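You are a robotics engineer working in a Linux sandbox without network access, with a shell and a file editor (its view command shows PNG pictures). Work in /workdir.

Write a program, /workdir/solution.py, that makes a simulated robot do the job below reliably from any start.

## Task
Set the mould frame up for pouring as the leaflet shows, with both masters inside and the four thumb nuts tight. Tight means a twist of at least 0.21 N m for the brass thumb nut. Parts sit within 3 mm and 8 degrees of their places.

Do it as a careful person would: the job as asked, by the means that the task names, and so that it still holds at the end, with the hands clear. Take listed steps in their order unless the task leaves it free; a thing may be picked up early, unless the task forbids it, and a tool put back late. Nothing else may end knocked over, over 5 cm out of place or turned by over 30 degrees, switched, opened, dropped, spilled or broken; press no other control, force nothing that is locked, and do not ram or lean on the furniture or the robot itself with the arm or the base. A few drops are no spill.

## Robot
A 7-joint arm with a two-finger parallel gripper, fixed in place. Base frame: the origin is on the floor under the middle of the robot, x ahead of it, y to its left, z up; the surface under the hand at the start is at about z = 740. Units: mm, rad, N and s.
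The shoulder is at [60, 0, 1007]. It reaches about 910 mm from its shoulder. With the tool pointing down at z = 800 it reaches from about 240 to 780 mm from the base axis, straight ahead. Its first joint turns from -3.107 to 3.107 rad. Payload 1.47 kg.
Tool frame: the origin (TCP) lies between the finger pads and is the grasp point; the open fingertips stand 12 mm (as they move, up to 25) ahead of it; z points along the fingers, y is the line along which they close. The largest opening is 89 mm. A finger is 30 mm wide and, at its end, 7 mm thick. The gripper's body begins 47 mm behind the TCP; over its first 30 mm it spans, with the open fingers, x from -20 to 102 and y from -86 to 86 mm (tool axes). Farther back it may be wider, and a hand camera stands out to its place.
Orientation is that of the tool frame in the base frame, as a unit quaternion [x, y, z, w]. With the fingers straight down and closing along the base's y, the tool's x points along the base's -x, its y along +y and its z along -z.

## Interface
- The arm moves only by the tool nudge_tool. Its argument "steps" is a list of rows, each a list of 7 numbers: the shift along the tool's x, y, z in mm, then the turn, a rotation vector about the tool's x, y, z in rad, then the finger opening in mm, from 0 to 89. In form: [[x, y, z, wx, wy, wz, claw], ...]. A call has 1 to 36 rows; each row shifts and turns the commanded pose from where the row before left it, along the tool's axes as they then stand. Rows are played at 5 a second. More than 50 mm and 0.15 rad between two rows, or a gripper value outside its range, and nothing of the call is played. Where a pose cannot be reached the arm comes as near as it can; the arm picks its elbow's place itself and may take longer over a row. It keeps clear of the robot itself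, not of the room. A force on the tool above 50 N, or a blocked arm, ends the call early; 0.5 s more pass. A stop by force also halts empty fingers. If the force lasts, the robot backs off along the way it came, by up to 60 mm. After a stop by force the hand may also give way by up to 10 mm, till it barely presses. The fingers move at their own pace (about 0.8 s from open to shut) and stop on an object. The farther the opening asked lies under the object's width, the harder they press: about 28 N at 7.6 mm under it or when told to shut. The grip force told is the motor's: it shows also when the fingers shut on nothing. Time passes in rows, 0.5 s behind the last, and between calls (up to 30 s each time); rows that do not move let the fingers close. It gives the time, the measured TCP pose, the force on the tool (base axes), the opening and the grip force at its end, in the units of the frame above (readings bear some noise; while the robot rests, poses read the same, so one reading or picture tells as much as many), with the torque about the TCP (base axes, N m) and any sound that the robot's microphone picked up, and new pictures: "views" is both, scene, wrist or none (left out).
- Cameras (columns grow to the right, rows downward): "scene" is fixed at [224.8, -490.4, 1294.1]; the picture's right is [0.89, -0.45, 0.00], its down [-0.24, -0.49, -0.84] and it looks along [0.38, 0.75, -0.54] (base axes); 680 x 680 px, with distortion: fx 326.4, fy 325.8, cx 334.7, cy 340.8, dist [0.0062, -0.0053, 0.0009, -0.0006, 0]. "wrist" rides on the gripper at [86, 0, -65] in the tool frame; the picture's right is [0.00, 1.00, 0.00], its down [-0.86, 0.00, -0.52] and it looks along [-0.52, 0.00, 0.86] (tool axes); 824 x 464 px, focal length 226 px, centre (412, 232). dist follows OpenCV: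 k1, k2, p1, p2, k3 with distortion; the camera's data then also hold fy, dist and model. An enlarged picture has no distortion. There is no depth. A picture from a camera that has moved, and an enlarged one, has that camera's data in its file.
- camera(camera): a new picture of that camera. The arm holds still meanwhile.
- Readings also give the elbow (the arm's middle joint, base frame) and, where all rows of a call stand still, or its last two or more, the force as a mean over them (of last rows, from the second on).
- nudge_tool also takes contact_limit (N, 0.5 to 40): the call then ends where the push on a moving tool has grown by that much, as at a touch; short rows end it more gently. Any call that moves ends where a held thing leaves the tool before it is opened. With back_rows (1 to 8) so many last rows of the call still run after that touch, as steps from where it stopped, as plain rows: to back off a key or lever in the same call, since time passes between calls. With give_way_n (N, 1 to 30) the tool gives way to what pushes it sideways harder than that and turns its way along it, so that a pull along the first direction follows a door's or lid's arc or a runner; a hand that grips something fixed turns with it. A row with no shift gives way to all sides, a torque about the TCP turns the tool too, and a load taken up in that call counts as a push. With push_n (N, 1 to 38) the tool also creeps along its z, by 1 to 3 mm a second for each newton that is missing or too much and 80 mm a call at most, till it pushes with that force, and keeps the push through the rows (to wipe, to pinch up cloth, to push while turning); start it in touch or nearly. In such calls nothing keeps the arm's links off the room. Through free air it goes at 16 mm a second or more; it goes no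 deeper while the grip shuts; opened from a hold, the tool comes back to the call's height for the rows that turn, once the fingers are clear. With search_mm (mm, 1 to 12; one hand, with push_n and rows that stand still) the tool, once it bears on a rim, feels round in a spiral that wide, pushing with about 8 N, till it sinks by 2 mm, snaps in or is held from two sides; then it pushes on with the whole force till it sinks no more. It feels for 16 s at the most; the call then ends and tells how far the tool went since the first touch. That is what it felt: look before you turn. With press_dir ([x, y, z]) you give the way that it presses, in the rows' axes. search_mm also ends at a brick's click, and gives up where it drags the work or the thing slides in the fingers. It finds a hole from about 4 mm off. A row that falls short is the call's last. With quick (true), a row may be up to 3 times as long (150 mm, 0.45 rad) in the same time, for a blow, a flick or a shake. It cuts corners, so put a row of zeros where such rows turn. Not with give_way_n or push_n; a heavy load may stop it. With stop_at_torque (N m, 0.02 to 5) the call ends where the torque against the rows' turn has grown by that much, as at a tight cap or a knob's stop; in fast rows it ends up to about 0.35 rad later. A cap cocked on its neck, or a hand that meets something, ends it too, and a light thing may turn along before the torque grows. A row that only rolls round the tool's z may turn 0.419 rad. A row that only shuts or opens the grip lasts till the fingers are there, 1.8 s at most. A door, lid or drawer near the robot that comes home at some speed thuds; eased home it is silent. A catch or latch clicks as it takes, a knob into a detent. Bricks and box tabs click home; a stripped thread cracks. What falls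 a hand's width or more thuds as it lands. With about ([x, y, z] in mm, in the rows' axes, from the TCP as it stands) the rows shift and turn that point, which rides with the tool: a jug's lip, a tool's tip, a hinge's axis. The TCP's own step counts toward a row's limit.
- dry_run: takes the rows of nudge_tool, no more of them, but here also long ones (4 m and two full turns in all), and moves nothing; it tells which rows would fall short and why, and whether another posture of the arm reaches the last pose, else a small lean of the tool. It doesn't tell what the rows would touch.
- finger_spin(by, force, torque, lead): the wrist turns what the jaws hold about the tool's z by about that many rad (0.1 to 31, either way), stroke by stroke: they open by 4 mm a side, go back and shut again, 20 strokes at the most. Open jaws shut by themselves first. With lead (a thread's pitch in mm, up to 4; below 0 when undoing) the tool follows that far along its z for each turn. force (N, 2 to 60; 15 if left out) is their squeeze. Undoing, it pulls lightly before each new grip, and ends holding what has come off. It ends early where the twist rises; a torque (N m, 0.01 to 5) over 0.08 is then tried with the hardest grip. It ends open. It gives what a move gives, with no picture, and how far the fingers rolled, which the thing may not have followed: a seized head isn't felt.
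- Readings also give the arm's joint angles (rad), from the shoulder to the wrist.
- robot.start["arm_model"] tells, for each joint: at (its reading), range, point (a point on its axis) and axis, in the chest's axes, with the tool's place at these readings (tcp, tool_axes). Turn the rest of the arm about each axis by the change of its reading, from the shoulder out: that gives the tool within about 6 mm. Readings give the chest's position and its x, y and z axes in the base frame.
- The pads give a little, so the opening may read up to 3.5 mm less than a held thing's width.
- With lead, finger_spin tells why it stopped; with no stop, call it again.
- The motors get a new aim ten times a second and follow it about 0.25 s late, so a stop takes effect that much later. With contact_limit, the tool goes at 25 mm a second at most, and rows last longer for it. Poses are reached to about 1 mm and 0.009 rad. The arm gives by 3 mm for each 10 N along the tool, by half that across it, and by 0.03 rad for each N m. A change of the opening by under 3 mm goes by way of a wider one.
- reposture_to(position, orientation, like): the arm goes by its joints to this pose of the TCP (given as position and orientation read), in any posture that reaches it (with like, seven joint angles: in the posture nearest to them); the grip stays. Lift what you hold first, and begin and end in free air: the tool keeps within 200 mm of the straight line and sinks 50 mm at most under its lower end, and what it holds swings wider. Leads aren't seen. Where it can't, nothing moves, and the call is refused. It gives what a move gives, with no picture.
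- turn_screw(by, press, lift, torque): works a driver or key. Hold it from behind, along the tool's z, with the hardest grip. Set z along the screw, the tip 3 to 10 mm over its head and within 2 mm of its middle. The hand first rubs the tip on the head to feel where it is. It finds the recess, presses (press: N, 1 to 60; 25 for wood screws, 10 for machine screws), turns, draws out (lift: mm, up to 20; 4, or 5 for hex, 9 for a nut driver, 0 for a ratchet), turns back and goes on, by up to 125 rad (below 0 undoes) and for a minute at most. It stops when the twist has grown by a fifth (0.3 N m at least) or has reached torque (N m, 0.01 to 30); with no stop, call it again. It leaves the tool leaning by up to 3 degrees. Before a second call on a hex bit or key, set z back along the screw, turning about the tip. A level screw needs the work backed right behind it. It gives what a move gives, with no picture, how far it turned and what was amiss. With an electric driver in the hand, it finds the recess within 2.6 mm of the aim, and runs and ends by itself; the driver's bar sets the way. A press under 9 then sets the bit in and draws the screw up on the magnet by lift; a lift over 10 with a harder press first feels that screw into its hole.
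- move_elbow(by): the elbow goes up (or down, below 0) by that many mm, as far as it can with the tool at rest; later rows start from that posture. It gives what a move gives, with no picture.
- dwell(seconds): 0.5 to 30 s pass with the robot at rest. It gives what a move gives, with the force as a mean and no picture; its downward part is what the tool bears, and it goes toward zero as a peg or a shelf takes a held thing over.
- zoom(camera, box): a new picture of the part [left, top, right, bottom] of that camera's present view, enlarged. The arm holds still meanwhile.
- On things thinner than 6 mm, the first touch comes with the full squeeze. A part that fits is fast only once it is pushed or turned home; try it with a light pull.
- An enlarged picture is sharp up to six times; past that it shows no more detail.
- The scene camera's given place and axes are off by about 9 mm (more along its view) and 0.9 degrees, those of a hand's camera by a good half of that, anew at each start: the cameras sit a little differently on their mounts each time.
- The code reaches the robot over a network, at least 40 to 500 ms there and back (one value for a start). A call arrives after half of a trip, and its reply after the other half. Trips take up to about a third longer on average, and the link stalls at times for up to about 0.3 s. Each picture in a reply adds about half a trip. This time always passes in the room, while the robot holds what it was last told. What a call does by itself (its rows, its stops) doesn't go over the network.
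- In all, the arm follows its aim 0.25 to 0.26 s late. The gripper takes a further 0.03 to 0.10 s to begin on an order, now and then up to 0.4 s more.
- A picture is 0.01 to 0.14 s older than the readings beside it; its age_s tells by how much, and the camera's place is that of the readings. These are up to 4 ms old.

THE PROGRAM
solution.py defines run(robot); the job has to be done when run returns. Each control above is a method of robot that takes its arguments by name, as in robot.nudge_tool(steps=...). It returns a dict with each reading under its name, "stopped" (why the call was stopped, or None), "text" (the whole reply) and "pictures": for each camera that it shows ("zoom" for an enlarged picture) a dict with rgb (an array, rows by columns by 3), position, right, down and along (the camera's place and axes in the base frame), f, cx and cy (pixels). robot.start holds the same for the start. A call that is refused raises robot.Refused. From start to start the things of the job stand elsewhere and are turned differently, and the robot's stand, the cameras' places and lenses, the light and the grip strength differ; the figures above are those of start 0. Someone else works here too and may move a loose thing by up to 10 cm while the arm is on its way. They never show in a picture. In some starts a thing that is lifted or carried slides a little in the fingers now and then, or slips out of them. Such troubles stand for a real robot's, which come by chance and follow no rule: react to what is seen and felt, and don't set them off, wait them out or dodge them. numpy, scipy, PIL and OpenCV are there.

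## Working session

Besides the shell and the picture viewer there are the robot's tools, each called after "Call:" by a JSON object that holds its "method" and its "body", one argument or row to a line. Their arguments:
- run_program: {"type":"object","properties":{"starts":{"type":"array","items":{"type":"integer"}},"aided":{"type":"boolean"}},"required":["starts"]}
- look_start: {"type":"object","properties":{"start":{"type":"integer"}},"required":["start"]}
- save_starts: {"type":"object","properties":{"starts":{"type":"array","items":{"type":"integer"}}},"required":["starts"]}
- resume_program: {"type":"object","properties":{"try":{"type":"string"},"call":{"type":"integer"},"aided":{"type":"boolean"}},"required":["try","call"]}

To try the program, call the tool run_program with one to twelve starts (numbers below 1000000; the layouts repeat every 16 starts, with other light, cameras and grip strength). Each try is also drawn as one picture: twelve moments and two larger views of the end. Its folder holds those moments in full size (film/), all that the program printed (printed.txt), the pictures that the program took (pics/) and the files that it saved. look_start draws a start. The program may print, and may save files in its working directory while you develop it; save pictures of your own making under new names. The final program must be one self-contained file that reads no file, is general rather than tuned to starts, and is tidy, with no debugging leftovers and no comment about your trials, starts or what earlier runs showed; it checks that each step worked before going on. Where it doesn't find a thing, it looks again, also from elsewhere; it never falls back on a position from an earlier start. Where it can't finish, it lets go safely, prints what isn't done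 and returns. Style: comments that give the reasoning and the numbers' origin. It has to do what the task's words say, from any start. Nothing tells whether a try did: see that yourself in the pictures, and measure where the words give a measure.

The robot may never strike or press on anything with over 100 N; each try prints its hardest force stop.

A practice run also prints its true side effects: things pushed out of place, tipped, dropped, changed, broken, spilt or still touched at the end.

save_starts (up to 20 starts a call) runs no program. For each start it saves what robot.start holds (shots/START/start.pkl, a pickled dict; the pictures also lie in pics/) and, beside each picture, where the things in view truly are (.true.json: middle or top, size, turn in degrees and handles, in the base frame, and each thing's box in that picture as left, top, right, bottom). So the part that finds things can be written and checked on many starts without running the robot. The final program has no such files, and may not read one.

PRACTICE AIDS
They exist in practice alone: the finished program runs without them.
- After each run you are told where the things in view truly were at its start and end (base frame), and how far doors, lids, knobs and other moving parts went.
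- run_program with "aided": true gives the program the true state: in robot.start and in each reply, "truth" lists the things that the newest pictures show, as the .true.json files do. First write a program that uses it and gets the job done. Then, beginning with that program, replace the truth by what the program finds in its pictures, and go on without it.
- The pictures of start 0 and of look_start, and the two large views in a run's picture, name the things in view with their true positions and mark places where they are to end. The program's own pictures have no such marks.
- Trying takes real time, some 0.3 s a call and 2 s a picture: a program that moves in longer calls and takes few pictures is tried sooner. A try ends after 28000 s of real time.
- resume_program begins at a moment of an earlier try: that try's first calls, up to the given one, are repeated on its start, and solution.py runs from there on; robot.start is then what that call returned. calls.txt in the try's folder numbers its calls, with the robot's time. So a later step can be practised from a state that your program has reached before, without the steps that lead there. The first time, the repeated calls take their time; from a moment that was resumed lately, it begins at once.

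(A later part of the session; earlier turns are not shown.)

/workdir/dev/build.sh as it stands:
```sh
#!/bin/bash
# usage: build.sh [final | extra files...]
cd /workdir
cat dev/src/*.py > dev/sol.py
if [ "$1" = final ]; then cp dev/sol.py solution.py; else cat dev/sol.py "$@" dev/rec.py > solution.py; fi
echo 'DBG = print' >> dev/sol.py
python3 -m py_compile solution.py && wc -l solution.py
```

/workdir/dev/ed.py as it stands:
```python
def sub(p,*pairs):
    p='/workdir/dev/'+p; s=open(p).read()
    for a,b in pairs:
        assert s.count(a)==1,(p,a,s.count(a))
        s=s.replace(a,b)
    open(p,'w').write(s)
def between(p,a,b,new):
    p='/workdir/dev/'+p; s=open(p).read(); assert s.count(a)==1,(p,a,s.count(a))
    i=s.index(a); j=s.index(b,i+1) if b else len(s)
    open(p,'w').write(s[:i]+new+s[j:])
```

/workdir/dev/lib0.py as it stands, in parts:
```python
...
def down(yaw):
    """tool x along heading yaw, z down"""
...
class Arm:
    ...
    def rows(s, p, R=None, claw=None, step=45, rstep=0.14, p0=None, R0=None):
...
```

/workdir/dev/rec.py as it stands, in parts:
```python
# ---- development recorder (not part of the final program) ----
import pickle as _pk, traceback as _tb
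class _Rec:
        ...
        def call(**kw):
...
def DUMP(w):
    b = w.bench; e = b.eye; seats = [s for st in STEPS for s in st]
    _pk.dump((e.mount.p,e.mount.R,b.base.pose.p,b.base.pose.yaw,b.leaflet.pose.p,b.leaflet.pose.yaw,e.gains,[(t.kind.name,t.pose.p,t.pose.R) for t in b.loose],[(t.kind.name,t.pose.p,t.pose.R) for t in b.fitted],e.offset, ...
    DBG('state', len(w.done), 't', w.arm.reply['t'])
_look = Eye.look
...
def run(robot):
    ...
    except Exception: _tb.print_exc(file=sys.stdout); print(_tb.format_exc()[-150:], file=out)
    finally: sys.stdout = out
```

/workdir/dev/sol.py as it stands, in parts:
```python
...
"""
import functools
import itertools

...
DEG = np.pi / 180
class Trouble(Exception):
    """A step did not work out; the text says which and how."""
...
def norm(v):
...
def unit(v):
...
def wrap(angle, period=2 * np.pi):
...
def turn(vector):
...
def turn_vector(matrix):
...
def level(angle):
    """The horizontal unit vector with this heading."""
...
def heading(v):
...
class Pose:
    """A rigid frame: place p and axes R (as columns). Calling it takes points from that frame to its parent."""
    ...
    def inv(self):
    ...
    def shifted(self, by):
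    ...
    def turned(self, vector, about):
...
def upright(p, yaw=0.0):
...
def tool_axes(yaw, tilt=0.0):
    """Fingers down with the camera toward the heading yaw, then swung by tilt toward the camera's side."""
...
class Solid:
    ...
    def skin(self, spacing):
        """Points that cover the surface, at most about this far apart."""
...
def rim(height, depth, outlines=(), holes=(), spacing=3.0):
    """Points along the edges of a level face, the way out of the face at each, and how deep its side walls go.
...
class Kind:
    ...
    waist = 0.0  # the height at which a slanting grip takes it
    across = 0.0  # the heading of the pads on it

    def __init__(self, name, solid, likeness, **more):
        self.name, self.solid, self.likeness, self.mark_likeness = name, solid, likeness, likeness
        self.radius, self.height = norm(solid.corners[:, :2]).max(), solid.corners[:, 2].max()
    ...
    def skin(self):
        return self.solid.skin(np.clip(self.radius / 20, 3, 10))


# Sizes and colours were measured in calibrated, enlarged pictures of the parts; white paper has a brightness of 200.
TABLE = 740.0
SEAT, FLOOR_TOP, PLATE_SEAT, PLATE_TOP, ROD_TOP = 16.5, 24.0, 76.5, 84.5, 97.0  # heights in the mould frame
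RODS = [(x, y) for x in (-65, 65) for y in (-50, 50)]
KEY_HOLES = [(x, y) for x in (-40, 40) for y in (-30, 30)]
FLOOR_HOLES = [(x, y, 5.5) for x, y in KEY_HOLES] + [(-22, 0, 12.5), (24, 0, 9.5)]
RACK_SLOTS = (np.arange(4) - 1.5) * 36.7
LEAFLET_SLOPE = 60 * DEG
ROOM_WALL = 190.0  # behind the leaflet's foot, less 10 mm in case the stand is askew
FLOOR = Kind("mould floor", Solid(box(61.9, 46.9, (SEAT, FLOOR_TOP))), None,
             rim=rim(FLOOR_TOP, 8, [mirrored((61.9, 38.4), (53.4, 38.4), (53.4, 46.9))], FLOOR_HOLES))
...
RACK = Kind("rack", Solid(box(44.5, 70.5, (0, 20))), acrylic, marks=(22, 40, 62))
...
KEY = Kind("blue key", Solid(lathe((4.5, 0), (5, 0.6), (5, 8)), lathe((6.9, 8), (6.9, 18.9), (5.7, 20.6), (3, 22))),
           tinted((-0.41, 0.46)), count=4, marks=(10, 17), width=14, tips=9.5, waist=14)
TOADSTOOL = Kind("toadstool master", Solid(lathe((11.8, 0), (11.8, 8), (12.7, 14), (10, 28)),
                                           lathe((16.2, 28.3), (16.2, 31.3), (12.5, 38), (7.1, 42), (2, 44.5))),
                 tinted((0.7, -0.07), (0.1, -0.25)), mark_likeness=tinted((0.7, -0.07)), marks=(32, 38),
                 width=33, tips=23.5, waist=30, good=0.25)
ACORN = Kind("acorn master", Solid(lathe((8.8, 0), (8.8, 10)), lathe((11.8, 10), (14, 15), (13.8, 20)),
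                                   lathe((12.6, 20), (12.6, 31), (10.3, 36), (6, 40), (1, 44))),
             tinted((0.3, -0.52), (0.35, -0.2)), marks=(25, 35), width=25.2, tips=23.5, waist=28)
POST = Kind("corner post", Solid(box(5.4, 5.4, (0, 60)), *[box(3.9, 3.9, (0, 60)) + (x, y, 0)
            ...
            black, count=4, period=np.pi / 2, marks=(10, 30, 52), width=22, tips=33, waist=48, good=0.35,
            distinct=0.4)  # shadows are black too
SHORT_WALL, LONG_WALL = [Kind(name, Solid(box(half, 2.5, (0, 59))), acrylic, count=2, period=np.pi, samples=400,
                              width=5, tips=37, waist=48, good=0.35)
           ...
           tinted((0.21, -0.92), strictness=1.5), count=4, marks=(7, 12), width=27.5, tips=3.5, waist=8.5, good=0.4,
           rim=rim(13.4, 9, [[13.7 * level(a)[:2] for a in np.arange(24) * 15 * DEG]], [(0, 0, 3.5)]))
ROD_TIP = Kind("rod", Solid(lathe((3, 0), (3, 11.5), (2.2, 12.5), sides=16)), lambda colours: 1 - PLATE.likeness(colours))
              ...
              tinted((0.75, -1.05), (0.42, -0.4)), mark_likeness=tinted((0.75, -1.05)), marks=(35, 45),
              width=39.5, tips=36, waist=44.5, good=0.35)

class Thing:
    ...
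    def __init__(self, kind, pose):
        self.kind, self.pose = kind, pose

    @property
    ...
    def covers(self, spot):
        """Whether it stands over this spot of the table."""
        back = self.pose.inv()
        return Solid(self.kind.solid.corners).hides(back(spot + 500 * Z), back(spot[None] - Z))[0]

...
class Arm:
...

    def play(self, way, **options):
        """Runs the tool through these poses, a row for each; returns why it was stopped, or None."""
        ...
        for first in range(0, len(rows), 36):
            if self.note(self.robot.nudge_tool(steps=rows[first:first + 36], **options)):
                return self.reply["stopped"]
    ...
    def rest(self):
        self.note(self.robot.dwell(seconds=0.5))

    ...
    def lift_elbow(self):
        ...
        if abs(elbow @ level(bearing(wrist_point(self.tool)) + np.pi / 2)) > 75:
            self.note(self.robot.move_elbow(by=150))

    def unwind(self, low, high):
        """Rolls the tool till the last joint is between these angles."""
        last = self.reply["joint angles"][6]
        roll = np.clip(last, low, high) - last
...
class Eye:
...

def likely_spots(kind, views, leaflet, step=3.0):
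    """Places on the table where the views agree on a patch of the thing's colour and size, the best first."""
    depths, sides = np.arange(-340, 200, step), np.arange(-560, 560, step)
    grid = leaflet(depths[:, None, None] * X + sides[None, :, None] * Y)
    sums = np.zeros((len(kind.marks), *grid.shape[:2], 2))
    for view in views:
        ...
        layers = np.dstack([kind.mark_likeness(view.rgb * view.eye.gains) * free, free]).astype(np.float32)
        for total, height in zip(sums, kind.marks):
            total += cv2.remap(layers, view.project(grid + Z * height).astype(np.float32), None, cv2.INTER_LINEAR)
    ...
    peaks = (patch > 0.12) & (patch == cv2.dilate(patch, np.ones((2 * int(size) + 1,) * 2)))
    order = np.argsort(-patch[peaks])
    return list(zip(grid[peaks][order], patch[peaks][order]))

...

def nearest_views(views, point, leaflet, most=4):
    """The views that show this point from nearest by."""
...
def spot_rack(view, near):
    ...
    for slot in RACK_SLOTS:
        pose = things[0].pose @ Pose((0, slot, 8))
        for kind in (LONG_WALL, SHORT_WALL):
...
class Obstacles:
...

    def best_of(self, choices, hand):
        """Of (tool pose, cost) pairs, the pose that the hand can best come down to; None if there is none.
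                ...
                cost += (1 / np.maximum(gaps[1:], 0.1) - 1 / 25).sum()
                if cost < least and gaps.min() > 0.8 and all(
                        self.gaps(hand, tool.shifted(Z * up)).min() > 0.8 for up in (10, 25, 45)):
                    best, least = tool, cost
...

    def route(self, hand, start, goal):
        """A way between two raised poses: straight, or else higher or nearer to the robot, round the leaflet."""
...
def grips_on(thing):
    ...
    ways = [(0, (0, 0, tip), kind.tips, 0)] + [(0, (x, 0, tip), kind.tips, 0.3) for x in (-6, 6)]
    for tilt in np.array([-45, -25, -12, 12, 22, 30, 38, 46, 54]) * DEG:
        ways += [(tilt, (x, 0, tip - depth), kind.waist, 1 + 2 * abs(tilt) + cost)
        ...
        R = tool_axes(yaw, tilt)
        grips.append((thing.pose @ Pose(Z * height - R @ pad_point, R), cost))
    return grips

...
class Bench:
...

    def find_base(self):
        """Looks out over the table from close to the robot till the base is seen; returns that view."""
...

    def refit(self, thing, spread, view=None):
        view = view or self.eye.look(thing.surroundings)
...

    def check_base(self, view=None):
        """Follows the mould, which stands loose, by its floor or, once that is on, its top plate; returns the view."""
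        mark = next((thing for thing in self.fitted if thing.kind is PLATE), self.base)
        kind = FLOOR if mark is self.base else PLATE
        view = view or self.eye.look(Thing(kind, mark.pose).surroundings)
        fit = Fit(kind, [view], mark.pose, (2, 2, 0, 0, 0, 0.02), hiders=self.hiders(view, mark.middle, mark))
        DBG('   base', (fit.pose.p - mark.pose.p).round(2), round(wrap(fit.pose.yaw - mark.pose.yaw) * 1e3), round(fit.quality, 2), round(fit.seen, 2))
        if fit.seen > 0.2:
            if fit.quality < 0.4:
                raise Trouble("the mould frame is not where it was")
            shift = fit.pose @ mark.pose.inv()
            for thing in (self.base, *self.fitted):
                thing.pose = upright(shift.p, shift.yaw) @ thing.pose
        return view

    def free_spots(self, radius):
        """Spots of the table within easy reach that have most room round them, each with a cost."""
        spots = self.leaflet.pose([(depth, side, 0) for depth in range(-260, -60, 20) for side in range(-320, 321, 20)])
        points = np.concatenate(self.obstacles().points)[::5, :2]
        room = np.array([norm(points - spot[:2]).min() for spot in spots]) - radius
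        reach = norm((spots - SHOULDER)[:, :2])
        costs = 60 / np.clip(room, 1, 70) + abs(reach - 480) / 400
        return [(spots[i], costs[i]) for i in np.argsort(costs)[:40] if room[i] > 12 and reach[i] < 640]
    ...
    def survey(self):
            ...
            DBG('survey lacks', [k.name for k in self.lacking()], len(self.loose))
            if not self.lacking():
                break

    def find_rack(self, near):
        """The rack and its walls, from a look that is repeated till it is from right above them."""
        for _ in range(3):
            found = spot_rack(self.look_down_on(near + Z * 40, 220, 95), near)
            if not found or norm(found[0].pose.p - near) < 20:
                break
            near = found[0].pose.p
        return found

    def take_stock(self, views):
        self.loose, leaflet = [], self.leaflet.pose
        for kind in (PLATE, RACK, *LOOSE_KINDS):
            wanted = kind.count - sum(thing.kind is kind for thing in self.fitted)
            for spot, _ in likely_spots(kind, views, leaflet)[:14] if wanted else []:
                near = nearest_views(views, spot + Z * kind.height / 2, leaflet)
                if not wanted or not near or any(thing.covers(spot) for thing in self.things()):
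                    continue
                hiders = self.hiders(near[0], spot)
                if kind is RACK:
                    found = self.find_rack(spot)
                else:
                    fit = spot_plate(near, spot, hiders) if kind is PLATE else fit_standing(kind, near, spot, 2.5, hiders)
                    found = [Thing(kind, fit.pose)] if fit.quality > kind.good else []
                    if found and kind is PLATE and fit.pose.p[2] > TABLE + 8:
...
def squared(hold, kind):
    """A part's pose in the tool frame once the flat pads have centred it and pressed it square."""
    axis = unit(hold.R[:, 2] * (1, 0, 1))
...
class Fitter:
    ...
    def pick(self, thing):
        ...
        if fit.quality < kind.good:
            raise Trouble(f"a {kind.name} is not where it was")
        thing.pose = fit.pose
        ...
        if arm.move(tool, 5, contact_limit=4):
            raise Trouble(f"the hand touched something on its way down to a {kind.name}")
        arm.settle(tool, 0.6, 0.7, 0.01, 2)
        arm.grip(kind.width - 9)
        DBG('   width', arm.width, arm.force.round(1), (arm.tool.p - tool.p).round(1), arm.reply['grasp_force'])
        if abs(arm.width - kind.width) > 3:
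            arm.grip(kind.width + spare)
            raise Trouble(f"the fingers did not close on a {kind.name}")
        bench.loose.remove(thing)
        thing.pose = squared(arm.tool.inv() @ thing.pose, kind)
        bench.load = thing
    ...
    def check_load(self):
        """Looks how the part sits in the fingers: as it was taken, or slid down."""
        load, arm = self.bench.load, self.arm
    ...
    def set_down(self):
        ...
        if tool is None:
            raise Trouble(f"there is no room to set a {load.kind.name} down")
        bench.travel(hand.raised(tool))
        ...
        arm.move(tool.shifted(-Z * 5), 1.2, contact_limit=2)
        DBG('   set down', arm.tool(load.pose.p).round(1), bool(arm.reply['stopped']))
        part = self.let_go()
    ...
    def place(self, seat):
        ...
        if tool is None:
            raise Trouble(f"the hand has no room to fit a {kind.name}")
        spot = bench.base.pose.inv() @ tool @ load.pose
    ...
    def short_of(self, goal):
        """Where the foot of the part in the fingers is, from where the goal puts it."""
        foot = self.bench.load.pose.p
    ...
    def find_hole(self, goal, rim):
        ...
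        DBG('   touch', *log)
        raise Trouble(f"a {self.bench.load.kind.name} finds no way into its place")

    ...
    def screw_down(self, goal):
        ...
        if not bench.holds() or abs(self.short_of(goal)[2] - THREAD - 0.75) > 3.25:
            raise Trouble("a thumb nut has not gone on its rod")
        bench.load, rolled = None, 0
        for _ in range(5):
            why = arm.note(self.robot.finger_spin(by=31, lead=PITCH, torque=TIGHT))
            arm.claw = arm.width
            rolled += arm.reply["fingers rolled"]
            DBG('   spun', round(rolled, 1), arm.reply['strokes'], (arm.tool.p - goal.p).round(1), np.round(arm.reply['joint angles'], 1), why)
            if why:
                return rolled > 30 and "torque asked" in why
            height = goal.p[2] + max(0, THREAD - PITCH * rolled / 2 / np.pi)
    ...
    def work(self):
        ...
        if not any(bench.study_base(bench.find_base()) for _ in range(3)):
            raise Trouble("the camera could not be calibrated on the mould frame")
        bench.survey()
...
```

```bash
cd /workdir/dev && cp -r src /tmp/src_run19 && cat > src/i_work.py <<'E'
# ---------------------------------------------------------------------------------------------------------------------
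# Picking up and fitting
# ---------------------------------------------------------------------------------------------------------------------

PITCH = 1.0  # the rods are M6
THREAD = 6.0  # how high over the plate a nut rests on the start of the thread
TIGHT = 0.3  # N m; the task asks for 0.21, and the wrist's reading has 0.02 of noise


class Seat:
    """A part's place in the mould frame. depth is how far the part sinks from its first possible touch till home."""

    def __init__(self, kind, spot, height, depth, yaw=0.0):
        self.kind, self.pose, self.depth = kind, upright((*spot, height), yaw), depth
        self.part = None  # what has been put there
        self.tool = None  # the tool's pose, in the mould frame, that brings it home
        self.felt_home = False
        self.rolled = 0.0  # how far a nut has been spun
        self.done = False


def leaflet_steps():
    """The seats in the order of the leaflet's steps 2 to 9; the nuts go crosswise, to draw the plate down evenly."""
    return [*[Seat(KEY, hole, SEAT, 8) for hole in KEY_HOLES],
            Seat(ACORN, (24, 0), SEAT, 8), Seat(TOADSTOOL, (-22, 0), SEAT, 8),
            *[Seat(POST, rod, SEAT, ROD_TOP - SEAT) for rod in RODS],
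            *[Seat(SHORT_WALL, (x, 0), SEAT, 60, np.pi / 2) for x in (-65, 65)],
            *[Seat(LONG_WALL, (0, y), SEAT, 60) for y in (-50, 50)],
            Seat(PLATE, (0, 0), PLATE_SEAT, ROD_TOP - PLATE_SEAT),
            *[Seat(NUT, RODS[i], PLATE_TOP, ROD_TOP - PLATE_TOP) for i in (0, 3, 1, 2)],
            Seat(FUNNEL, (0, 0), PLATE_TOP - 19, 19)]


def squared(hold, kind):
    """A part's pose in the tool frame once the flat pads have centred it and pressed it square."""
    axis = unit(hold.R[:, 2] * (1, 0, 1))
    pose = hold.turned(np.cross(hold.R[:, 2], axis), hold(Z * kind.waist))
    if kind.period:
        pose = pose @ Pose(R=turn(Z * wrap(heading(pose.R[1]), np.pi / 2)))
    return Pose(pose.p * (1, 0, 1), pose.R)


def slant(load):
    """The tool's tilt at which the part in its fingers is upright."""
    return np.arctan2(load.pose.R[0, 2], -load.pose.R[2, 2])


class Fitter:
    """Does the job, seat by seat."""

    def __init__(self, robot):
        self.arm = Arm(robot)
        self.bench = Bench(self.arm)
        self.seats = leaflet_steps()

    def pick(self, thing):
        """Takes the thing and lifts it a little, after a last look from just above it."""
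        arm, bench, kind = self.arm, self.bench, thing.kind
        tool, opening = bench.obstacles(thing).grip_for(thing)
        grip, hand = thing.pose.inv() @ tool, Hand(opening)
        bench.travel(hand.raised(tool), opening)
        arm.move(hand.raised(tool, thing.pose(kind.solid.corners)[:, 2].max() + 8), 25)
        fit = bench.refit(thing, (2, 2, 0, 0, 0, 0.04 * bool(kind.period or thing.pose.lean > 0.5)))
        DBG(kind.name, thing.pose.p.round(), 'seen', (fit.pose.p - thing.pose.p).round(1), round(fit.quality, 2), round(fit.seen, 2), 'tilt', round(180 - grip.lean / DEG), round(180 - tool.lean / DEG), 'gap', bench.obstacles(thing).gaps(hand, tool)[1:].min().round(1))
        if fit.quality < kind.good:
            raise Trouble(f"a {kind.name} is not where it was")
        thing.pose = fit.pose
        tool = thing.pose @ grip
        if arm.move(tool, 5, contact_limit=4) and norm(arm.tool.p - tool.p) > 2.5:
            raise Trouble(f"the hand touched something on its way down to a {kind.name}")
        arm.settle(tool, 0.6, 0.7, 0.01, 2)
        arm.grip(kind.width - 9)
        DBG('   width', arm.width, arm.force.round(1), (arm.tool.p - tool.p).round(1), arm.reply['grasp_force'])
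        if abs(arm.width - kind.width) > 3:
            arm.grip(opening)
            raise Trouble(f"the fingers did not close on a {kind.name}")
        bench.loose.remove(thing)
        thing.taken_from, thing.pose = thing.pose, squared(arm.tool.inv() @ thing.pose, kind)
        bench.load = thing
        arm.move(arm.tool.shifted(20 * Z), 7)
        bench.check_hold()

    def check_load(self):
        """Looks how the part sits in the fingers: as it was taken, or slid down."""
        load, arm = self.bench.load, self.arm
        held = Thing(load.kind, arm.tool @ load.pose)
        view = self.bench.eye.look(np.r_[held.surroundings, held.surroundings - 8 * Z])
        self.bench.check_hold()
        guess = view.hand @ load.pose
        axes = np.column_stack([np.cross(view.hand.R[:, 1], guess.R[:, 2]), view.hand.R[:, 1], guess.R[:, 2]])
        pivot, roll = guess(Z * load.kind.waist), 0.003 * bool(load.kind.period)
        firm = Fit(load.kind, [view], guess, (0.5, 0.3, 0.2, 0.003, 0.005, roll), axes, pivot)
        slid = Fit(load.kind, [view], guess.shifted(-3 * Z), (0.7, 0.3, 4, 0.003, 0.02, roll), axes, pivot)
        # One picture tells the height only to about 1.4 mm, so a slide has to fit clearly better.
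        fit = slid if slid.quality > firm.quality + 0.06 and abs(slid.pose.p[2] - guess.p[2]) > 1.4 else firm
        DBG('   hold', *[(axes.T @ (f.pose.p - guess.p)).round(2) for f in (firm, slid)], (turn_vector(slid.pose.R @ guess.R.T) @ axes * 1e3).round()[1], round(firm.quality, 2), round(slid.quality, 2), 'SLID' * (fit is slid))
        load.pose = view.hand.inv() @ fit.pose

    def let_go(self):
        """Opens the fingers just enough to clear the part, as there is little room in the mould."""
        part, self.bench.load = self.bench.load, None
        part.pose = self.arm.tool @ part.pose
        self.arm.grip(part.kind.width + 6)
        return part

    def set_down(self):
        """Sets the part in the fingers down on a free spot, as nearly upright as its grip allows; returns it."""
        arm, bench, load = self.arm, self.bench, self.bench.load
        hand, obstacles, spots = Hand(load.kind.width + 6), bench.obstacles(), bench.free_spots(load.kind.radius)

        def lowered(spot, yaw, rest):
            R = tool_axes(yaw, slant(load) - np.sign(slant(load)) * rest)
            return load.kind.resting(spot, R @ load.pose.R) @ load.pose.inv()

        for rest in (0, *load.kind.rests):
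            choices = {lowered(spot, yaw, rest): (cost, spot, yaw)
                       for spot, cost in spots for yaw in np.arange(0, 360, 30) * DEG}
            tool = obstacles.best_of([(tool, choice[0]) for tool, choice in choices.items()], hand, 0)
            if tool:
                break
        else:
            raise Trouble(f"there is no room to set a {load.kind.name} down")
        bench.travel(Hand(arm.width, load).raised(tool))
        self.check_load()
        tool = lowered(*choices[tool][1:], rest)
        arm.move(tool.shifted(Z * 14), 20)
        if not arm.move(tool.shifted(Z * 3), 3, contact_limit=3):
            arm.settle(tool.shifted(Z * 3), 2, 1.5, 0.007, 3)
            arm.move(tool.shifted(-Z * 4), 1.2, contact_limit=2)
        DBG('   set down', round(rest / DEG), arm.tool(load.pose.p).round(1), (arm.tool.p - tool.p).round(1), bool(arm.reply['stopped']))
        bench.check_hold()
        bench.loose.append(self.let_go())
        load.pose = load.pose.shifted(Z * (TABLE - load.pose(load.kind.solid.corners)[:, 2].min()))
        return load

    def put_away(self):
        """Frees the hand: a wall goes back into the rack, the plate on to its cradle, all else on to the table."""
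        bench, load = self.bench, self.bench.load
        if load.kind.rests:
            self.set_down()
            return
        bench.travel(Hand(self.arm.width, load).raised(load.taken_from @ load.pose.inv()))
        self.check_load()
        goal = load.taken_from @ load.pose.inv()
        self.find_hole(goal, RACK.height - RACK_FLOOR)
        self.push_home(goal)
        bench.loose.append(self.let_go())

    def fetch(self, kind):
        """Gets a part of this kind into a straight grip; only the funnel has room to go in from a slanting one."""
        bench = self.bench
        if not bench.load:
            parts = [thing for thing in bench.loose if thing.kind is kind]
            if not parts:
                raise Trouble(f"no {kind.name} is to be seen")
            # One that has dropped into the mould would be in the way; of the rest, the near ones make room for the far.
            self.pick(min(parts, key=lambda part: (not bench.base.covers(part.middle), norm(part.middle - SHOULDER))))
        for _ in range(4):
            if abs(slant(bench.load)) < (1 if kind is FUNNEL else 0.1):
                return
            self.pick(self.set_down())
        raise Trouble(f"a {kind.name} can't be stood upright")

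    def place(self, seat):
        """Brings the part in the fingers into its seat; a nut is left on the start of its thread."""
        arm, bench, load, kind = self.arm, self.bench, self.bench.load, seat.kind
        tools = [bench.base.pose @ seat.pose @ upright(Z * 3, yaw) @ load.pose.inv() for yaw in turns_of(kind)]
        if kind is NUT:  # the strokes that spin it need the wrist far from its stops
            tools = [tool for tool in tools if 0.5 < roll_and_swing(tool)[0] < 1.4]
        tool = bench.obstacles().best_of([(tool, 0) for tool in tools], Hand(kind.width + 6))
        if tool is None:
            raise Trouble(f"the hand has no room to fit a {kind.name}")
        spot = bench.base.pose.inv() @ tool.shifted(-Z * 3) @ load.pose
        bench.travel(Hand(arm.width, load).raised(tool))
        view = bench.check_base()
        self.check_load()
        goal = bench.base.pose @ spot @ load.pose.inv()
        if kind is NUT:  # the mould is followed by its plate by now, which has 1 mm of play on the rods
            fit = Fit(ROD_TIP, [view], bench.base.pose @ spot, (0.8, 0.8, 0, 0, 0, 0))
            DBG('   rod', (fit.pose.p - bench.base.pose(spot.p)).round(2), round(fit.quality, 2), round(fit.seen, 2))
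            goal = goal.shifted((fit.pose.p - bench.base.pose(spot.p)) * (fit.quality > 0.6))
        self.find_hole(goal, seat.depth)
        if kind is NUT:
            self.start_nut(goal)
            seat.felt_home, seat.rolled, bench.load = False, 0.0, None
        else:  # one that slipped out just now may well have dropped into place
            seat.felt_home = self.push_home(goal)
            self.let_go()
        seat.part, seat.tool, load.pose = load, bench.base.pose.inv() @ goal, bench.base.pose @ spot
        bench.fitted.append(load)

    def short_of(self, goal):
        """Where the foot of the part in the fingers is, from where the goal puts it."""
        foot = self.bench.load.pose.p
        return self.arm.tool(foot) - goal(foot)

    def sidestep(self, goal, k):
        """Slides the part, under a light push, to the k-th point of a spiral that covers the ground evenly.

        The base is loose and slides at 3 to 5 N, so the robot's own search, which pushes with 8 N, would drag it.
        """
        tool = self.arm.tool
        shift = (level(2.4 * k) * 0.33 * np.sqrt(k) - self.short_of(goal)) * (1, 1, 0)
        self.arm.play([tool.shifted(shift * s) for s in (0.35, 0.7, 1)], push_n=2.5, press_dir=(-tool.R[2]).tolist())

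    def find_hole(self, goal, rim):
        """Lowers the part past the rim of its place, rim mm over the goal; if it lands on that, feels for the way in."""
        arm = self.arm
        arm.move(goal.shifted(Z * (rim + 15)), 20)
        if self.bench.holds() and not arm.move(goal.shifted(Z * (rim + 3)), 3, contact_limit=4):
            arm.settle(goal.shifted(Z * (rim + 3)), 0.5, 1, 0.007, 3, point=self.bench.load.pose.p)
            arm.move(arm.tool.shifted(-7 * Z), 1.2, contact_limit=3)
        DBG('   first', self.short_of(goal).round(1))
        for k in range(30):
            if self.short_of(goal)[2] < rim - 1.7 or not self.bench.holds():
                DBG('   touch', k, self.short_of(goal).round(1))
                return
            self.sidestep(goal, k)
        DBG('   touch', self.short_of(goal).round(1))
        raise Trouble(f"a {self.bench.load.kind.name} finds no way into its place")

    def push_home(self, goal):
        """Pushes the part down, easing it sideways where it catches; tells if it got all the way.

        One that has slid in the fingers is home sooner, so a no still has to be checked.
        """
        arm = self.arm
        for k in range(-2, 7):
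            if not self.bench.holds():
                break
            if k >= 0:
                self.sidestep(goal, k)
            height = self.short_of(goal)[2]
            arm.move(arm.tool.shifted(-Z * (height - 0.2)), 4 if height > 12 else 1.5, contact_limit=8)
            DBG('   down', self.short_of(goal).round(1), arm.force.round(), bool(arm.reply['stopped']))
            if self.short_of(goal)[2] < 1.2 + 0.1 * k:
                return self.bench.holds()
        return False

    def start_nut(self, goal):
        """Works the nut down the rod's plain tip, on which it may wedge, by turning it back and forth."""
        arm = self.arm
        for _ in range(4):
            self.bench.check_hold()
            foot, start = arm.tool(self.bench.load.pose.p), arm.tool
            arm.play([start.turned(-Z * 0.12 * a, foot) for a in (1, 2, 3, 4, 5, 4, 3, 2, 1, 0)], push_n=2)
            DBG('   started', self.short_of(goal).round(1), arm.force.round(1), arm.reply['stopped'])
            height = self.short_of(goal)[2]
            if height < THREAD + 1.2 and arm.force[2] > 0.8 or height < THREAD - 2.5:
                break
        self.bench.check_hold()
        if not THREAD - 2.5 < height < THREAD + 4:
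            raise Trouble("a thumb nut has not gone on its rod")

    def tighten(self, seat):
        """Spins the nut down its thread till the twist is reached. That takes three calls; more mean that it slips."""
        arm, bench = self.arm, self.bench
        if norm(arm.tool.p - bench.base.pose(seat.tool.p)) > 15:
            bench.travel(Hand(NUT.width + 12).raised(bench.base.pose @ seat.tool), NUT.width + 12)
            bench.check_base()
            arm.move((bench.base.pose @ seat.tool).shifted(Z * self.thread_left(seat)), 4, contact_limit=4)
        for torque in (TIGHT,) * 4 + (TIGHT - 0.05,) * 2:
            why = arm.call("finger_spin", by=31, lead=PITCH, torque=torque)
            arm.claw = arm.width
            seat.rolled += arm.reply["fingers rolled"]
            DBG('   spun', round(seat.rolled, 1), arm.reply['strokes'], (arm.tool.p - bench.base.pose(seat.tool.p)).round(1), np.round(arm.reply['joint angles'], 1), why)
            if why and "torque asked" in why:
                seat.felt_home = self.thread_left(seat) < 1
                return
            height = bench.base.pose(seat.tool.p)[2] + self.thread_left(seat)
            arm.move(Pose(np.r_[arm.tool.p[:2], height], tool_axes(arm.tool.yaw)))
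            arm.unwind(-1, -0.7)
            arm.lift_elbow()
        raise Trouble("a thumb nut does not come tight")

    @staticmethod
    def thread_left(seat):
        return max(0, THREAD - PITCH * seat.rolled / (2 * np.pi))

    def feel_top(self, part):
        """Presses lightly on a fitted part with the fingertips; tells how much higher it stands than it should."""
        arm, kind, hand = self.arm, part.kind, Hand(part.kind.straddle)
        top = part.pose(Z * (kind.height + tip_reach(kind.straddle)))
        tool = self.bench.obstacles(part).best_of(
            [(Pose(top, tool_axes(part.pose.yaw + kind.across + yaw)), 0) for yaw in turns_of(kind)], hand)
        if tool is None:
            raise Trouble(f"the hand has no room to feel a {kind.name}")
        self.bench.travel(hand.raised(tool, CRUISE + 20), kind.straddle)
        if not arm.move(tool.shifted(Z * 6), 4, contact_limit=4):
            arm.move(tool.shifted(-Z * 5), 1.2, contact_limit=4)
        DBG('   felt top', (arm.tool.p - top).round(1), arm.force.round(1), bool(arm.reply['stopped']))
        return arm.tool.p[2] - top[2]

    def check_seated(self, seat):
        """Looks, and in doubt feels, whether the part is all the way down; if not, it is taken out again."""
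        bench, part, kind = self.bench, seat.part, seat.kind
        view = bench.check_base(bench.look_down_on(bench.base.pose(Z * 50), 190, 85))
        cant = 0.02 * (kind is PLATE)
        fit = bench.refit(part, (0.6, 0.6, 3 if seat.felt_home else 6, cant, cant, 0.02 * bool(kind.period)), view)
        seen, high = fit.quality > kind.good, (fit.pose(kind.solid.corners) - part.pose(kind.solid.corners))[:, 2].max()
        DBG('   sits', (fit.pose.p - part.pose.p).round(2), round(high, 1), round(fit.quality, 2), round(fit.seen, 2))
        # The picture tells the height of the plate's corners to 0.5 mm, but that of a small part only to 2 mm.
        if kind is PLATE:
            home = seen and high < 1.3
        elif seen and seat.felt_home and high < 3.5:
            home = True
        else:
            high = self.feel_top(part) if seen or seat.felt_home else -np.inf
            home = abs(high) < 2
        if home:
            return
        if kind is not NUT:  # a nut that is tight too high up can't be pulled off
            seat.part = None
            bench.fitted.remove(part)
            if seen and high > 0:
                part.pose = upright(fit.pose.p, fit.pose.yaw) if kind is PLATE else part.pose.shifted(Z * high)
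                bench.loose.append(part)
                self.pick(part)
        raise Trouble(f"a {kind.name} does not sit in its place")

    def recover(self, afresh):
        """After a trouble: a part that is still held gets another try, unless afresh; else all is looked for anew."""
        if afresh and self.bench.holds():
            self.put_away()
        if not self.bench.holds():
            self.bench.load = None
            self.bench.survey()

    def fill(self, seat, attempts=7):
        for attempt in range(attempts):
            try:
                if attempt:
                    self.recover(afresh=attempt % 3 == 0)
                if not seat.part:
                    self.fetch(seat.kind)
                    self.place(seat)
                if seat.kind is NUT and not seat.felt_home:
                    self.tighten(seat)
                self.check_seated(seat)
                seat.done = True
                self.bench.relax_arm()
                DUMP(self)
                return
            except Trouble:
                DBG('TROUBLE', _sys.exc_info()[1], '|', (self.arm.reply['stopped'] or '')[:40], self.arm.width)
                if attempt == attempts - 1:
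                    raise

    def work(self):
        if not any(self.bench.study_base(self.bench.find_base()) for _ in range(3)):
            raise Trouble("the camera could not be calibrated on the mould frame")
        with contextlib.suppress(Trouble):  # the first seat has it repeated if need be
            self.bench.survey()
        DUMP(self)
        for seat in self.seats:
            self.fill(seat)

    def stand_clear(self):
        """Puts down what is still held, and lifts the hand well away from the mould."""
        bench = self.bench
        if bench.holds():
            self.put_away()
        if bench.leaflet:
            bench.load = None
            bench.travel(bench.parking())


def run(robot):
    fitter = Fitter(robot)
    for phase in (fitter.work, fitter.stand_clear):
        try:
            phase()
        except Trouble as trouble:
            print(f"Stopped: {trouble}.")
    left = [seat.kind.name for seat in fitter.seats if not seat.done]
    print("Not fitted: " + ", ".join(left) + "." if left else "The mould frame is set up for pouring.")
E
python3 - <<'E'
from ed import *
sub('src/a_head.py',("import functools\n","import contextlib\nimport functools\n"))
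sub('src/b_parts.py',
 ('''    across = 0.0  # the heading of the pads on it
''','''    across = 0.0  # the heading of the pads on it
    straddle = 2.0  # the opening at which the fingertips rest on its top
    rests = ()  # the tilts, other than upright, at which it can lie on the table
'''),
 ('''        return self.solid.skin(np.clip(self.radius / 20, 3, 10))
''','''        return self.solid.skin(np.clip(self.radius / 20, 3, 10))

    def resting(self, spot, R):
        """Its pose when it lies with these axes on level ground, with its coloured part over this spot."""
        return Pose(spot - R[:, 2] * (1, 1, 0) * np.mean(self.marks) - Z * (self.solid.corners @ R[2]).min(), R)
'''),
 ("RACK_SLOTS = (np.arange(4) - 1.5) * 36.7\n","RACK_SLOTS, RACK_FLOOR = (np.arange(4) - 1.5) * 36.7, 8.0\n"),
 ("width=14, tips=9.5, waist=14)","width=14, tips=10.2, waist=14, rests=(90 * DEG,))"),
 ("waist=30, good=0.25)","waist=30, good=0.25, rests=(81 * DEG,))"),
 ("tips=23.5, waist=28)","tips=23.5, waist=28, rests=(96 * DEG,))"),
 ("            distinct=0.4)  # shadows","            straddle=12, rests=(90 * DEG,), distinct=0.4)  # shadows"),
 ("           rim=rim(13.4, 9,","           rests=(90 * DEG, 180 * DEG),\n           rim=rim(13.4, 9,"),
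 ("waist=44.5, good=0.35)","waist=44.5, good=0.35, straddle=28, rests=(69 * DEG, 180 * DEG))"),
 ("        self.kind, self.pose = kind, pose\n","        self.kind, self.pose, self.taken_from = kind, pose, pose\n"),
)
sub('src/i_work.py',("thing.taken_from, thing.pose = thing.pose, squared(","thing.pose = squared("))
s=open('src/i_work.py').read().replace('taken_from','found_at'); open('src/i_work.py','w').write(s)
sub('src/b_parts.py',('self.taken_from','self.found_at'),
 ("back(spot + 500 * Z), back(spot[None] - Z))[0]","back(spot + 500 * Z), back(spot[None] - 200 * Z))[0]"),
 ('"""Whether it stands over this spot of the table."""','"""Whether it stands over or under this spot."""'))
sub('src/c_arm.py',
 ('''    def play(self, way''','''    def call(self, control, **arguments):
        """Works one of the robot's controls; returns why it was stopped, or None."""
        try:
            return self.note(getattr(self.robot, control)(**arguments))
        except self.robot.Refused as refusal:
            raise Trouble(f"the robot refused a call: {refusal}") from refusal

    def play(self, way'''),
 ('self.note(self.robot.nudge_tool(steps=rows[first:first + 36], **options))','self.call("nudge_tool", steps=rows[first:first + 36], **options)'),
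 ('self.note(self.robot.dwell(seconds=0.5))','self.call("dwell", seconds=0.5)'),
 ('self.note(self.robot.move_elbow(by=150))','self.call("move_elbow", by=150)'),
)
sub('src/g_plan.py',
 ("def best_of(self, choices, hand):","def best_of(self, choices, hand, margin=0.8):"),
 ("gaps.min() > 0.8 and all(","gaps.min() > margin and all("),
 (".min() > 0.8 for up",".min() > margin for up"),
 ('''    def route(self''','''    def grip_for(self, thing):
        """The best tool pose for taking the thing, and the opening to come down with: a narrow one if need be."""
        grips = grips_on(thing)
        for opening in (thing.kind.width + 14, thing.kind.width + 7):
            tool = self.best_of(grips, Hand(opening))
            if tool:
                return tool, opening
        raise Trouble(f"the hand can't get at a {thing.kind.name}")

    def route(self'''),
 ("np.array([-45, -25, -12, 12, 22, 30, 38, 46, 54]) * DEG:","np.array([-135, -90, -65, -45, -25, -12, 12, 22, 30, 38, 46, 54, 65, 90, 135]) * DEG:"),
 ('''        grips.append((thing.pose @ Pose(Z * height - R @ pad_point, R), cost))
''','''        tool = thing.pose @ Pose(Z * height - R @ pad_point, R)
        grips += [(tool, cost), (tool.shifted(Z * 2.5), cost + 1)]
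'''),
)
sub('src/f_find.py',
 ("def likely_spots(kind, views, leaflet, step=3.0):","def likely_spots(kind, heights, views, leaflet, step=3.0):"),
 ('''"""Places on the table where the views agree on a patch of the thing's colour and size, the best first."""''',
  '''"""Spots over which, at these heights, the views agree on a patch of the thing's colour and size; best first."""'''),
 ("np.zeros((len(kind.marks), ","np.zeros((len(heights), "),("zip(sums, kind.marks)","zip(sums, heights)"),
 ("    order = np.argsort(-patch[peaks])\n    return list(zip(grid[peaks][order], patch[peaks][order]))","    return grid[peaks][np.argsort(-patch[peaks])]"),
 ('''def nearest_views(''','''def fit_lying(kind, views, spot, hiders):
    """The best fit of a part that has dropped near this spot, whichever way up it has landed."""
    guesses = [kind.resting(spot, turn(Z * yaw) @ turn(Y * tilt)) for tilt in (0, *kind.rests)
               for yaw in np.arange(0, 2 * np.pi if np.sin(tilt) > 0.1 else kind.period or 0.1, 30 * DEG)]
    rough = spot[2] > TABLE + 1  # on top of other things, neither height nor lean is known
    fits = [Fit(kind, views, guess, (5, 5, 5 * rough, 0.05 * rough, 0.05 * rough, 0.15), hiders=hiders)
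            for guess in guesses]
    return max(fits, key=lambda fit: fit.quality * min(fit.seen, 0.5))


def nearest_views('''),
 ("Pose((0, slot, 8))","Pose((0, slot, RACK_FLOOR))"),
)
between('src/h_bench.py','    def check_base(','    def free_spots(','''    def check_base(self, view=None):
        """Follows the mould, which stands loose, by its floor or, once that is on, its top plate; returns the view."""
        mark = next((thing for thing in self.fitted if thing.kind is PLATE), self.base)
        kind, spread = (FLOOR, (2, 2, 0, 0, 0, 0.02)) if mark is self.base else (PLATE, (2, 2, 2, 0.015, 0.015, 0.02))
        view = view or self.eye.look(Thing(kind, mark.pose).surroundings)
        fit = Fit(kind, [view], mark.pose, spread, hiders=self.hiders(view, mark.middle, mark))
        DBG('   base', (fit.pose.p - mark.pose.p).round(2), round(wrap(fit.pose.yaw - mark.pose.yaw) * 1e3), round(fit.quality, 2), round(fit.seen, 2))
        lost = fit.seen > 0.08 and fit.quality < 0.45
        if lost:
            wide = self.look_from(-140, self.leaflet.pose.inv()(mark.middle)[1], np.copysign(2.7, roll_and_swing(self.arm.tool)[0]))
            fit = spot_base(wide, mark.pose.p, 130) if mark is self.base else spot_plate([wide], mark.pose.p)
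            DBG('   base lost', (fit.pose.p - mark.pose.p).round(2), round(fit.quality, 2), round(fit.seen, 2))
        if fit.seen > 0.2 and fit.quality > 0.35:
            twist, shift = wrap(fit.pose.yaw - mark.pose.yaw, np.pi), (fit.pose.p - mark.pose.p) * (1, 1, 0)
            pivot = mark.pose.p
            for thing in (self.base, *self.fitted):
                thing.pose = thing.pose.turned(Z * twist, pivot).shifted(shift)
        if lost:
            raise Trouble("the mould frame is not where it was")
        return view

''')
sub('src/h_bench.py',
 ('''    def refit(self''','''    def check_hold(self):
        if not self.holds():
            raise Trouble(f"a {self.load.kind.name} has left the fingers")

    def refit(self'''),
 ('''    def find_base(self):''','''    def parking(self):
        """A pose above the leaflet's top edge, so far out that the upper arm stands upright."""
        ahead = bearing(self.base.pose.p)
        roll = np.clip(roll_and_swing(self.arm.tool)[0], -2, 2)
        return Pose(SHOULDER + level(ahead) * 470 + Z * 40, tool_axes(ahead + roll))

    def relax_arm(self):
        """Each time the upper arm passes the vertical, joints 1 and 3 may wind toward their stops, against each other.

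        With the upper arm upright their axes are one, so they can be wound back while the hand stays where it is.
        """
        arm = self.arm
        if abs(arm.reply["joint angles"][2]) > 1.7:
            self.travel(self.parking())
            arm.call("move_elbow", by=150)
            like = [bearing(arm.tool.p), 0, 0, *arm.reply["joint angles"][3:]]
            DBG('   relax', arm.reply['joint angles'])
            with contextlib.suppress(Trouble):  # if it is refused, the arm can still work as it is
                arm.call("reposture_to", position=arm.reply["position"], orientation=arm.reply["orientation"],
                         like=[float(angle) for angle in like])
            DBG('   relaxed', arm.reply['joint angles'], arm.reply['stopped'])

    def find_base(self):'''),
 ('''            if not self.lacking():
                break
''','''            if not self.lacking():
                return
        for kind in self.lacking():
            if kind.rests:
                self.find_fallen(kind, views)

    def find_fallen(self, kind, views):
        """Looks for parts that lie any way up: on the table, on something low, or on top of the mould."""
        leaflet, lift, leads = self.leaflet.pose, min(kind.width, kind.height) / 2, []
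        for ground in (0, FLOOR_TOP, PLATE_TOP):
            for spot in likely_spots(kind, [ground + lift], views, leaflet)[:8] + Z * ground:
                near = nearest_views(views, spot, leaflet, 3)
                known = any(thing.kind in LOOSE_KINDS and abs(thing.middle[2] - spot[2]) < 40 and thing.covers(spot)
                            for thing in self.things())
                if near and not known and (not ground or any(thing.covers(spot) for thing in self.things())):
                    leads.append((fit_lying(kind, near, spot, self.hiders(near[0], spot)).quality, spot, near))
        for quality, spot, near in sorted(leads, key=lambda lead: -lead[0])[:5]:
            if kind in self.lacking():
                view = self.look_down_on(spot, 170, 50)
                fit = fit_lying(kind, [view, *near], spot, self.hiders(view, spot))
                part = Thing(kind, fit.pose)
                DBG('   fallen', kind.name, spot.round(), round(quality, 2), part.middle.round(1), round(fit.pose.lean / DEG), round(fit.quality, 2), round(fit.seen, 2))
                if fit.quality > kind.good and all(norm(part.middle - thing.middle) > 12
                                                   for thing in self.things() if thing.kind in LOOSE_KINDS):
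                    self.loose.append(part)
'''),
 ("for spot, _ in likely_spots(kind, views, leaflet)[:14]","for spot in likely_spots(kind, kind.marks, views, leaflet)[:14]"),
)
sub('rec.py',("import pickle as _pk, traceback as _tb","import pickle as _pk, traceback as _tb, sys as _sys"),
 ("seats = [s for st in STEPS for s in st]","done = [i for i, s in enumerate(w.seats) if s.done]"),
 ("[seats.index(s) for s in w.done]","done"),("if w.done else","if done else"),("len(w.done)","len(done)"),
 ("    finally: sys.stdout = out","    finally: sys.stdout = out; print(*[l for l in open('out.txt') if l.startswith(('Stopped', 'The mould'))], sum('TROUBLE' in l for l in open('out.txt')), 'troubles')"))
E
cat >> t_state.py <<'E'
def carry_on(robot, name):
    import pickle
    w=Fitter(robot); restore(w.bench,name); c=pickle.load(open('/workdir/runs/'+name,'rb'))
    for i in c[10]: w.seats[i].done=True
    return w
def finish(w, n=99):
    for seat in [s for s in w.seats if not s.done][:n]: w.fill(seat)
E
cd .. && dev/build.sh && python3 -m pyflakes dev/sol.py 2>/dev/null | head
```

```text
1723 solution.py
```

```bash
cd /workdir/dev && python3 - <<'E'
from ed import *
sub('src/i_work.py',('''        with contextlib.suppress(Trouble):  # the first seat has it repeated if need be
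            self.bench.survey()
        DUMP(self)
''',''),("                if attempt:\n","                if attempt or not self.bench.loose:\n"),
("            self.bench.survey()\n","            self.bench.survey()\n            DUMP(self)\n"))
E
cd .. && dev/build.sh
```

```text
1721 solution.py
```

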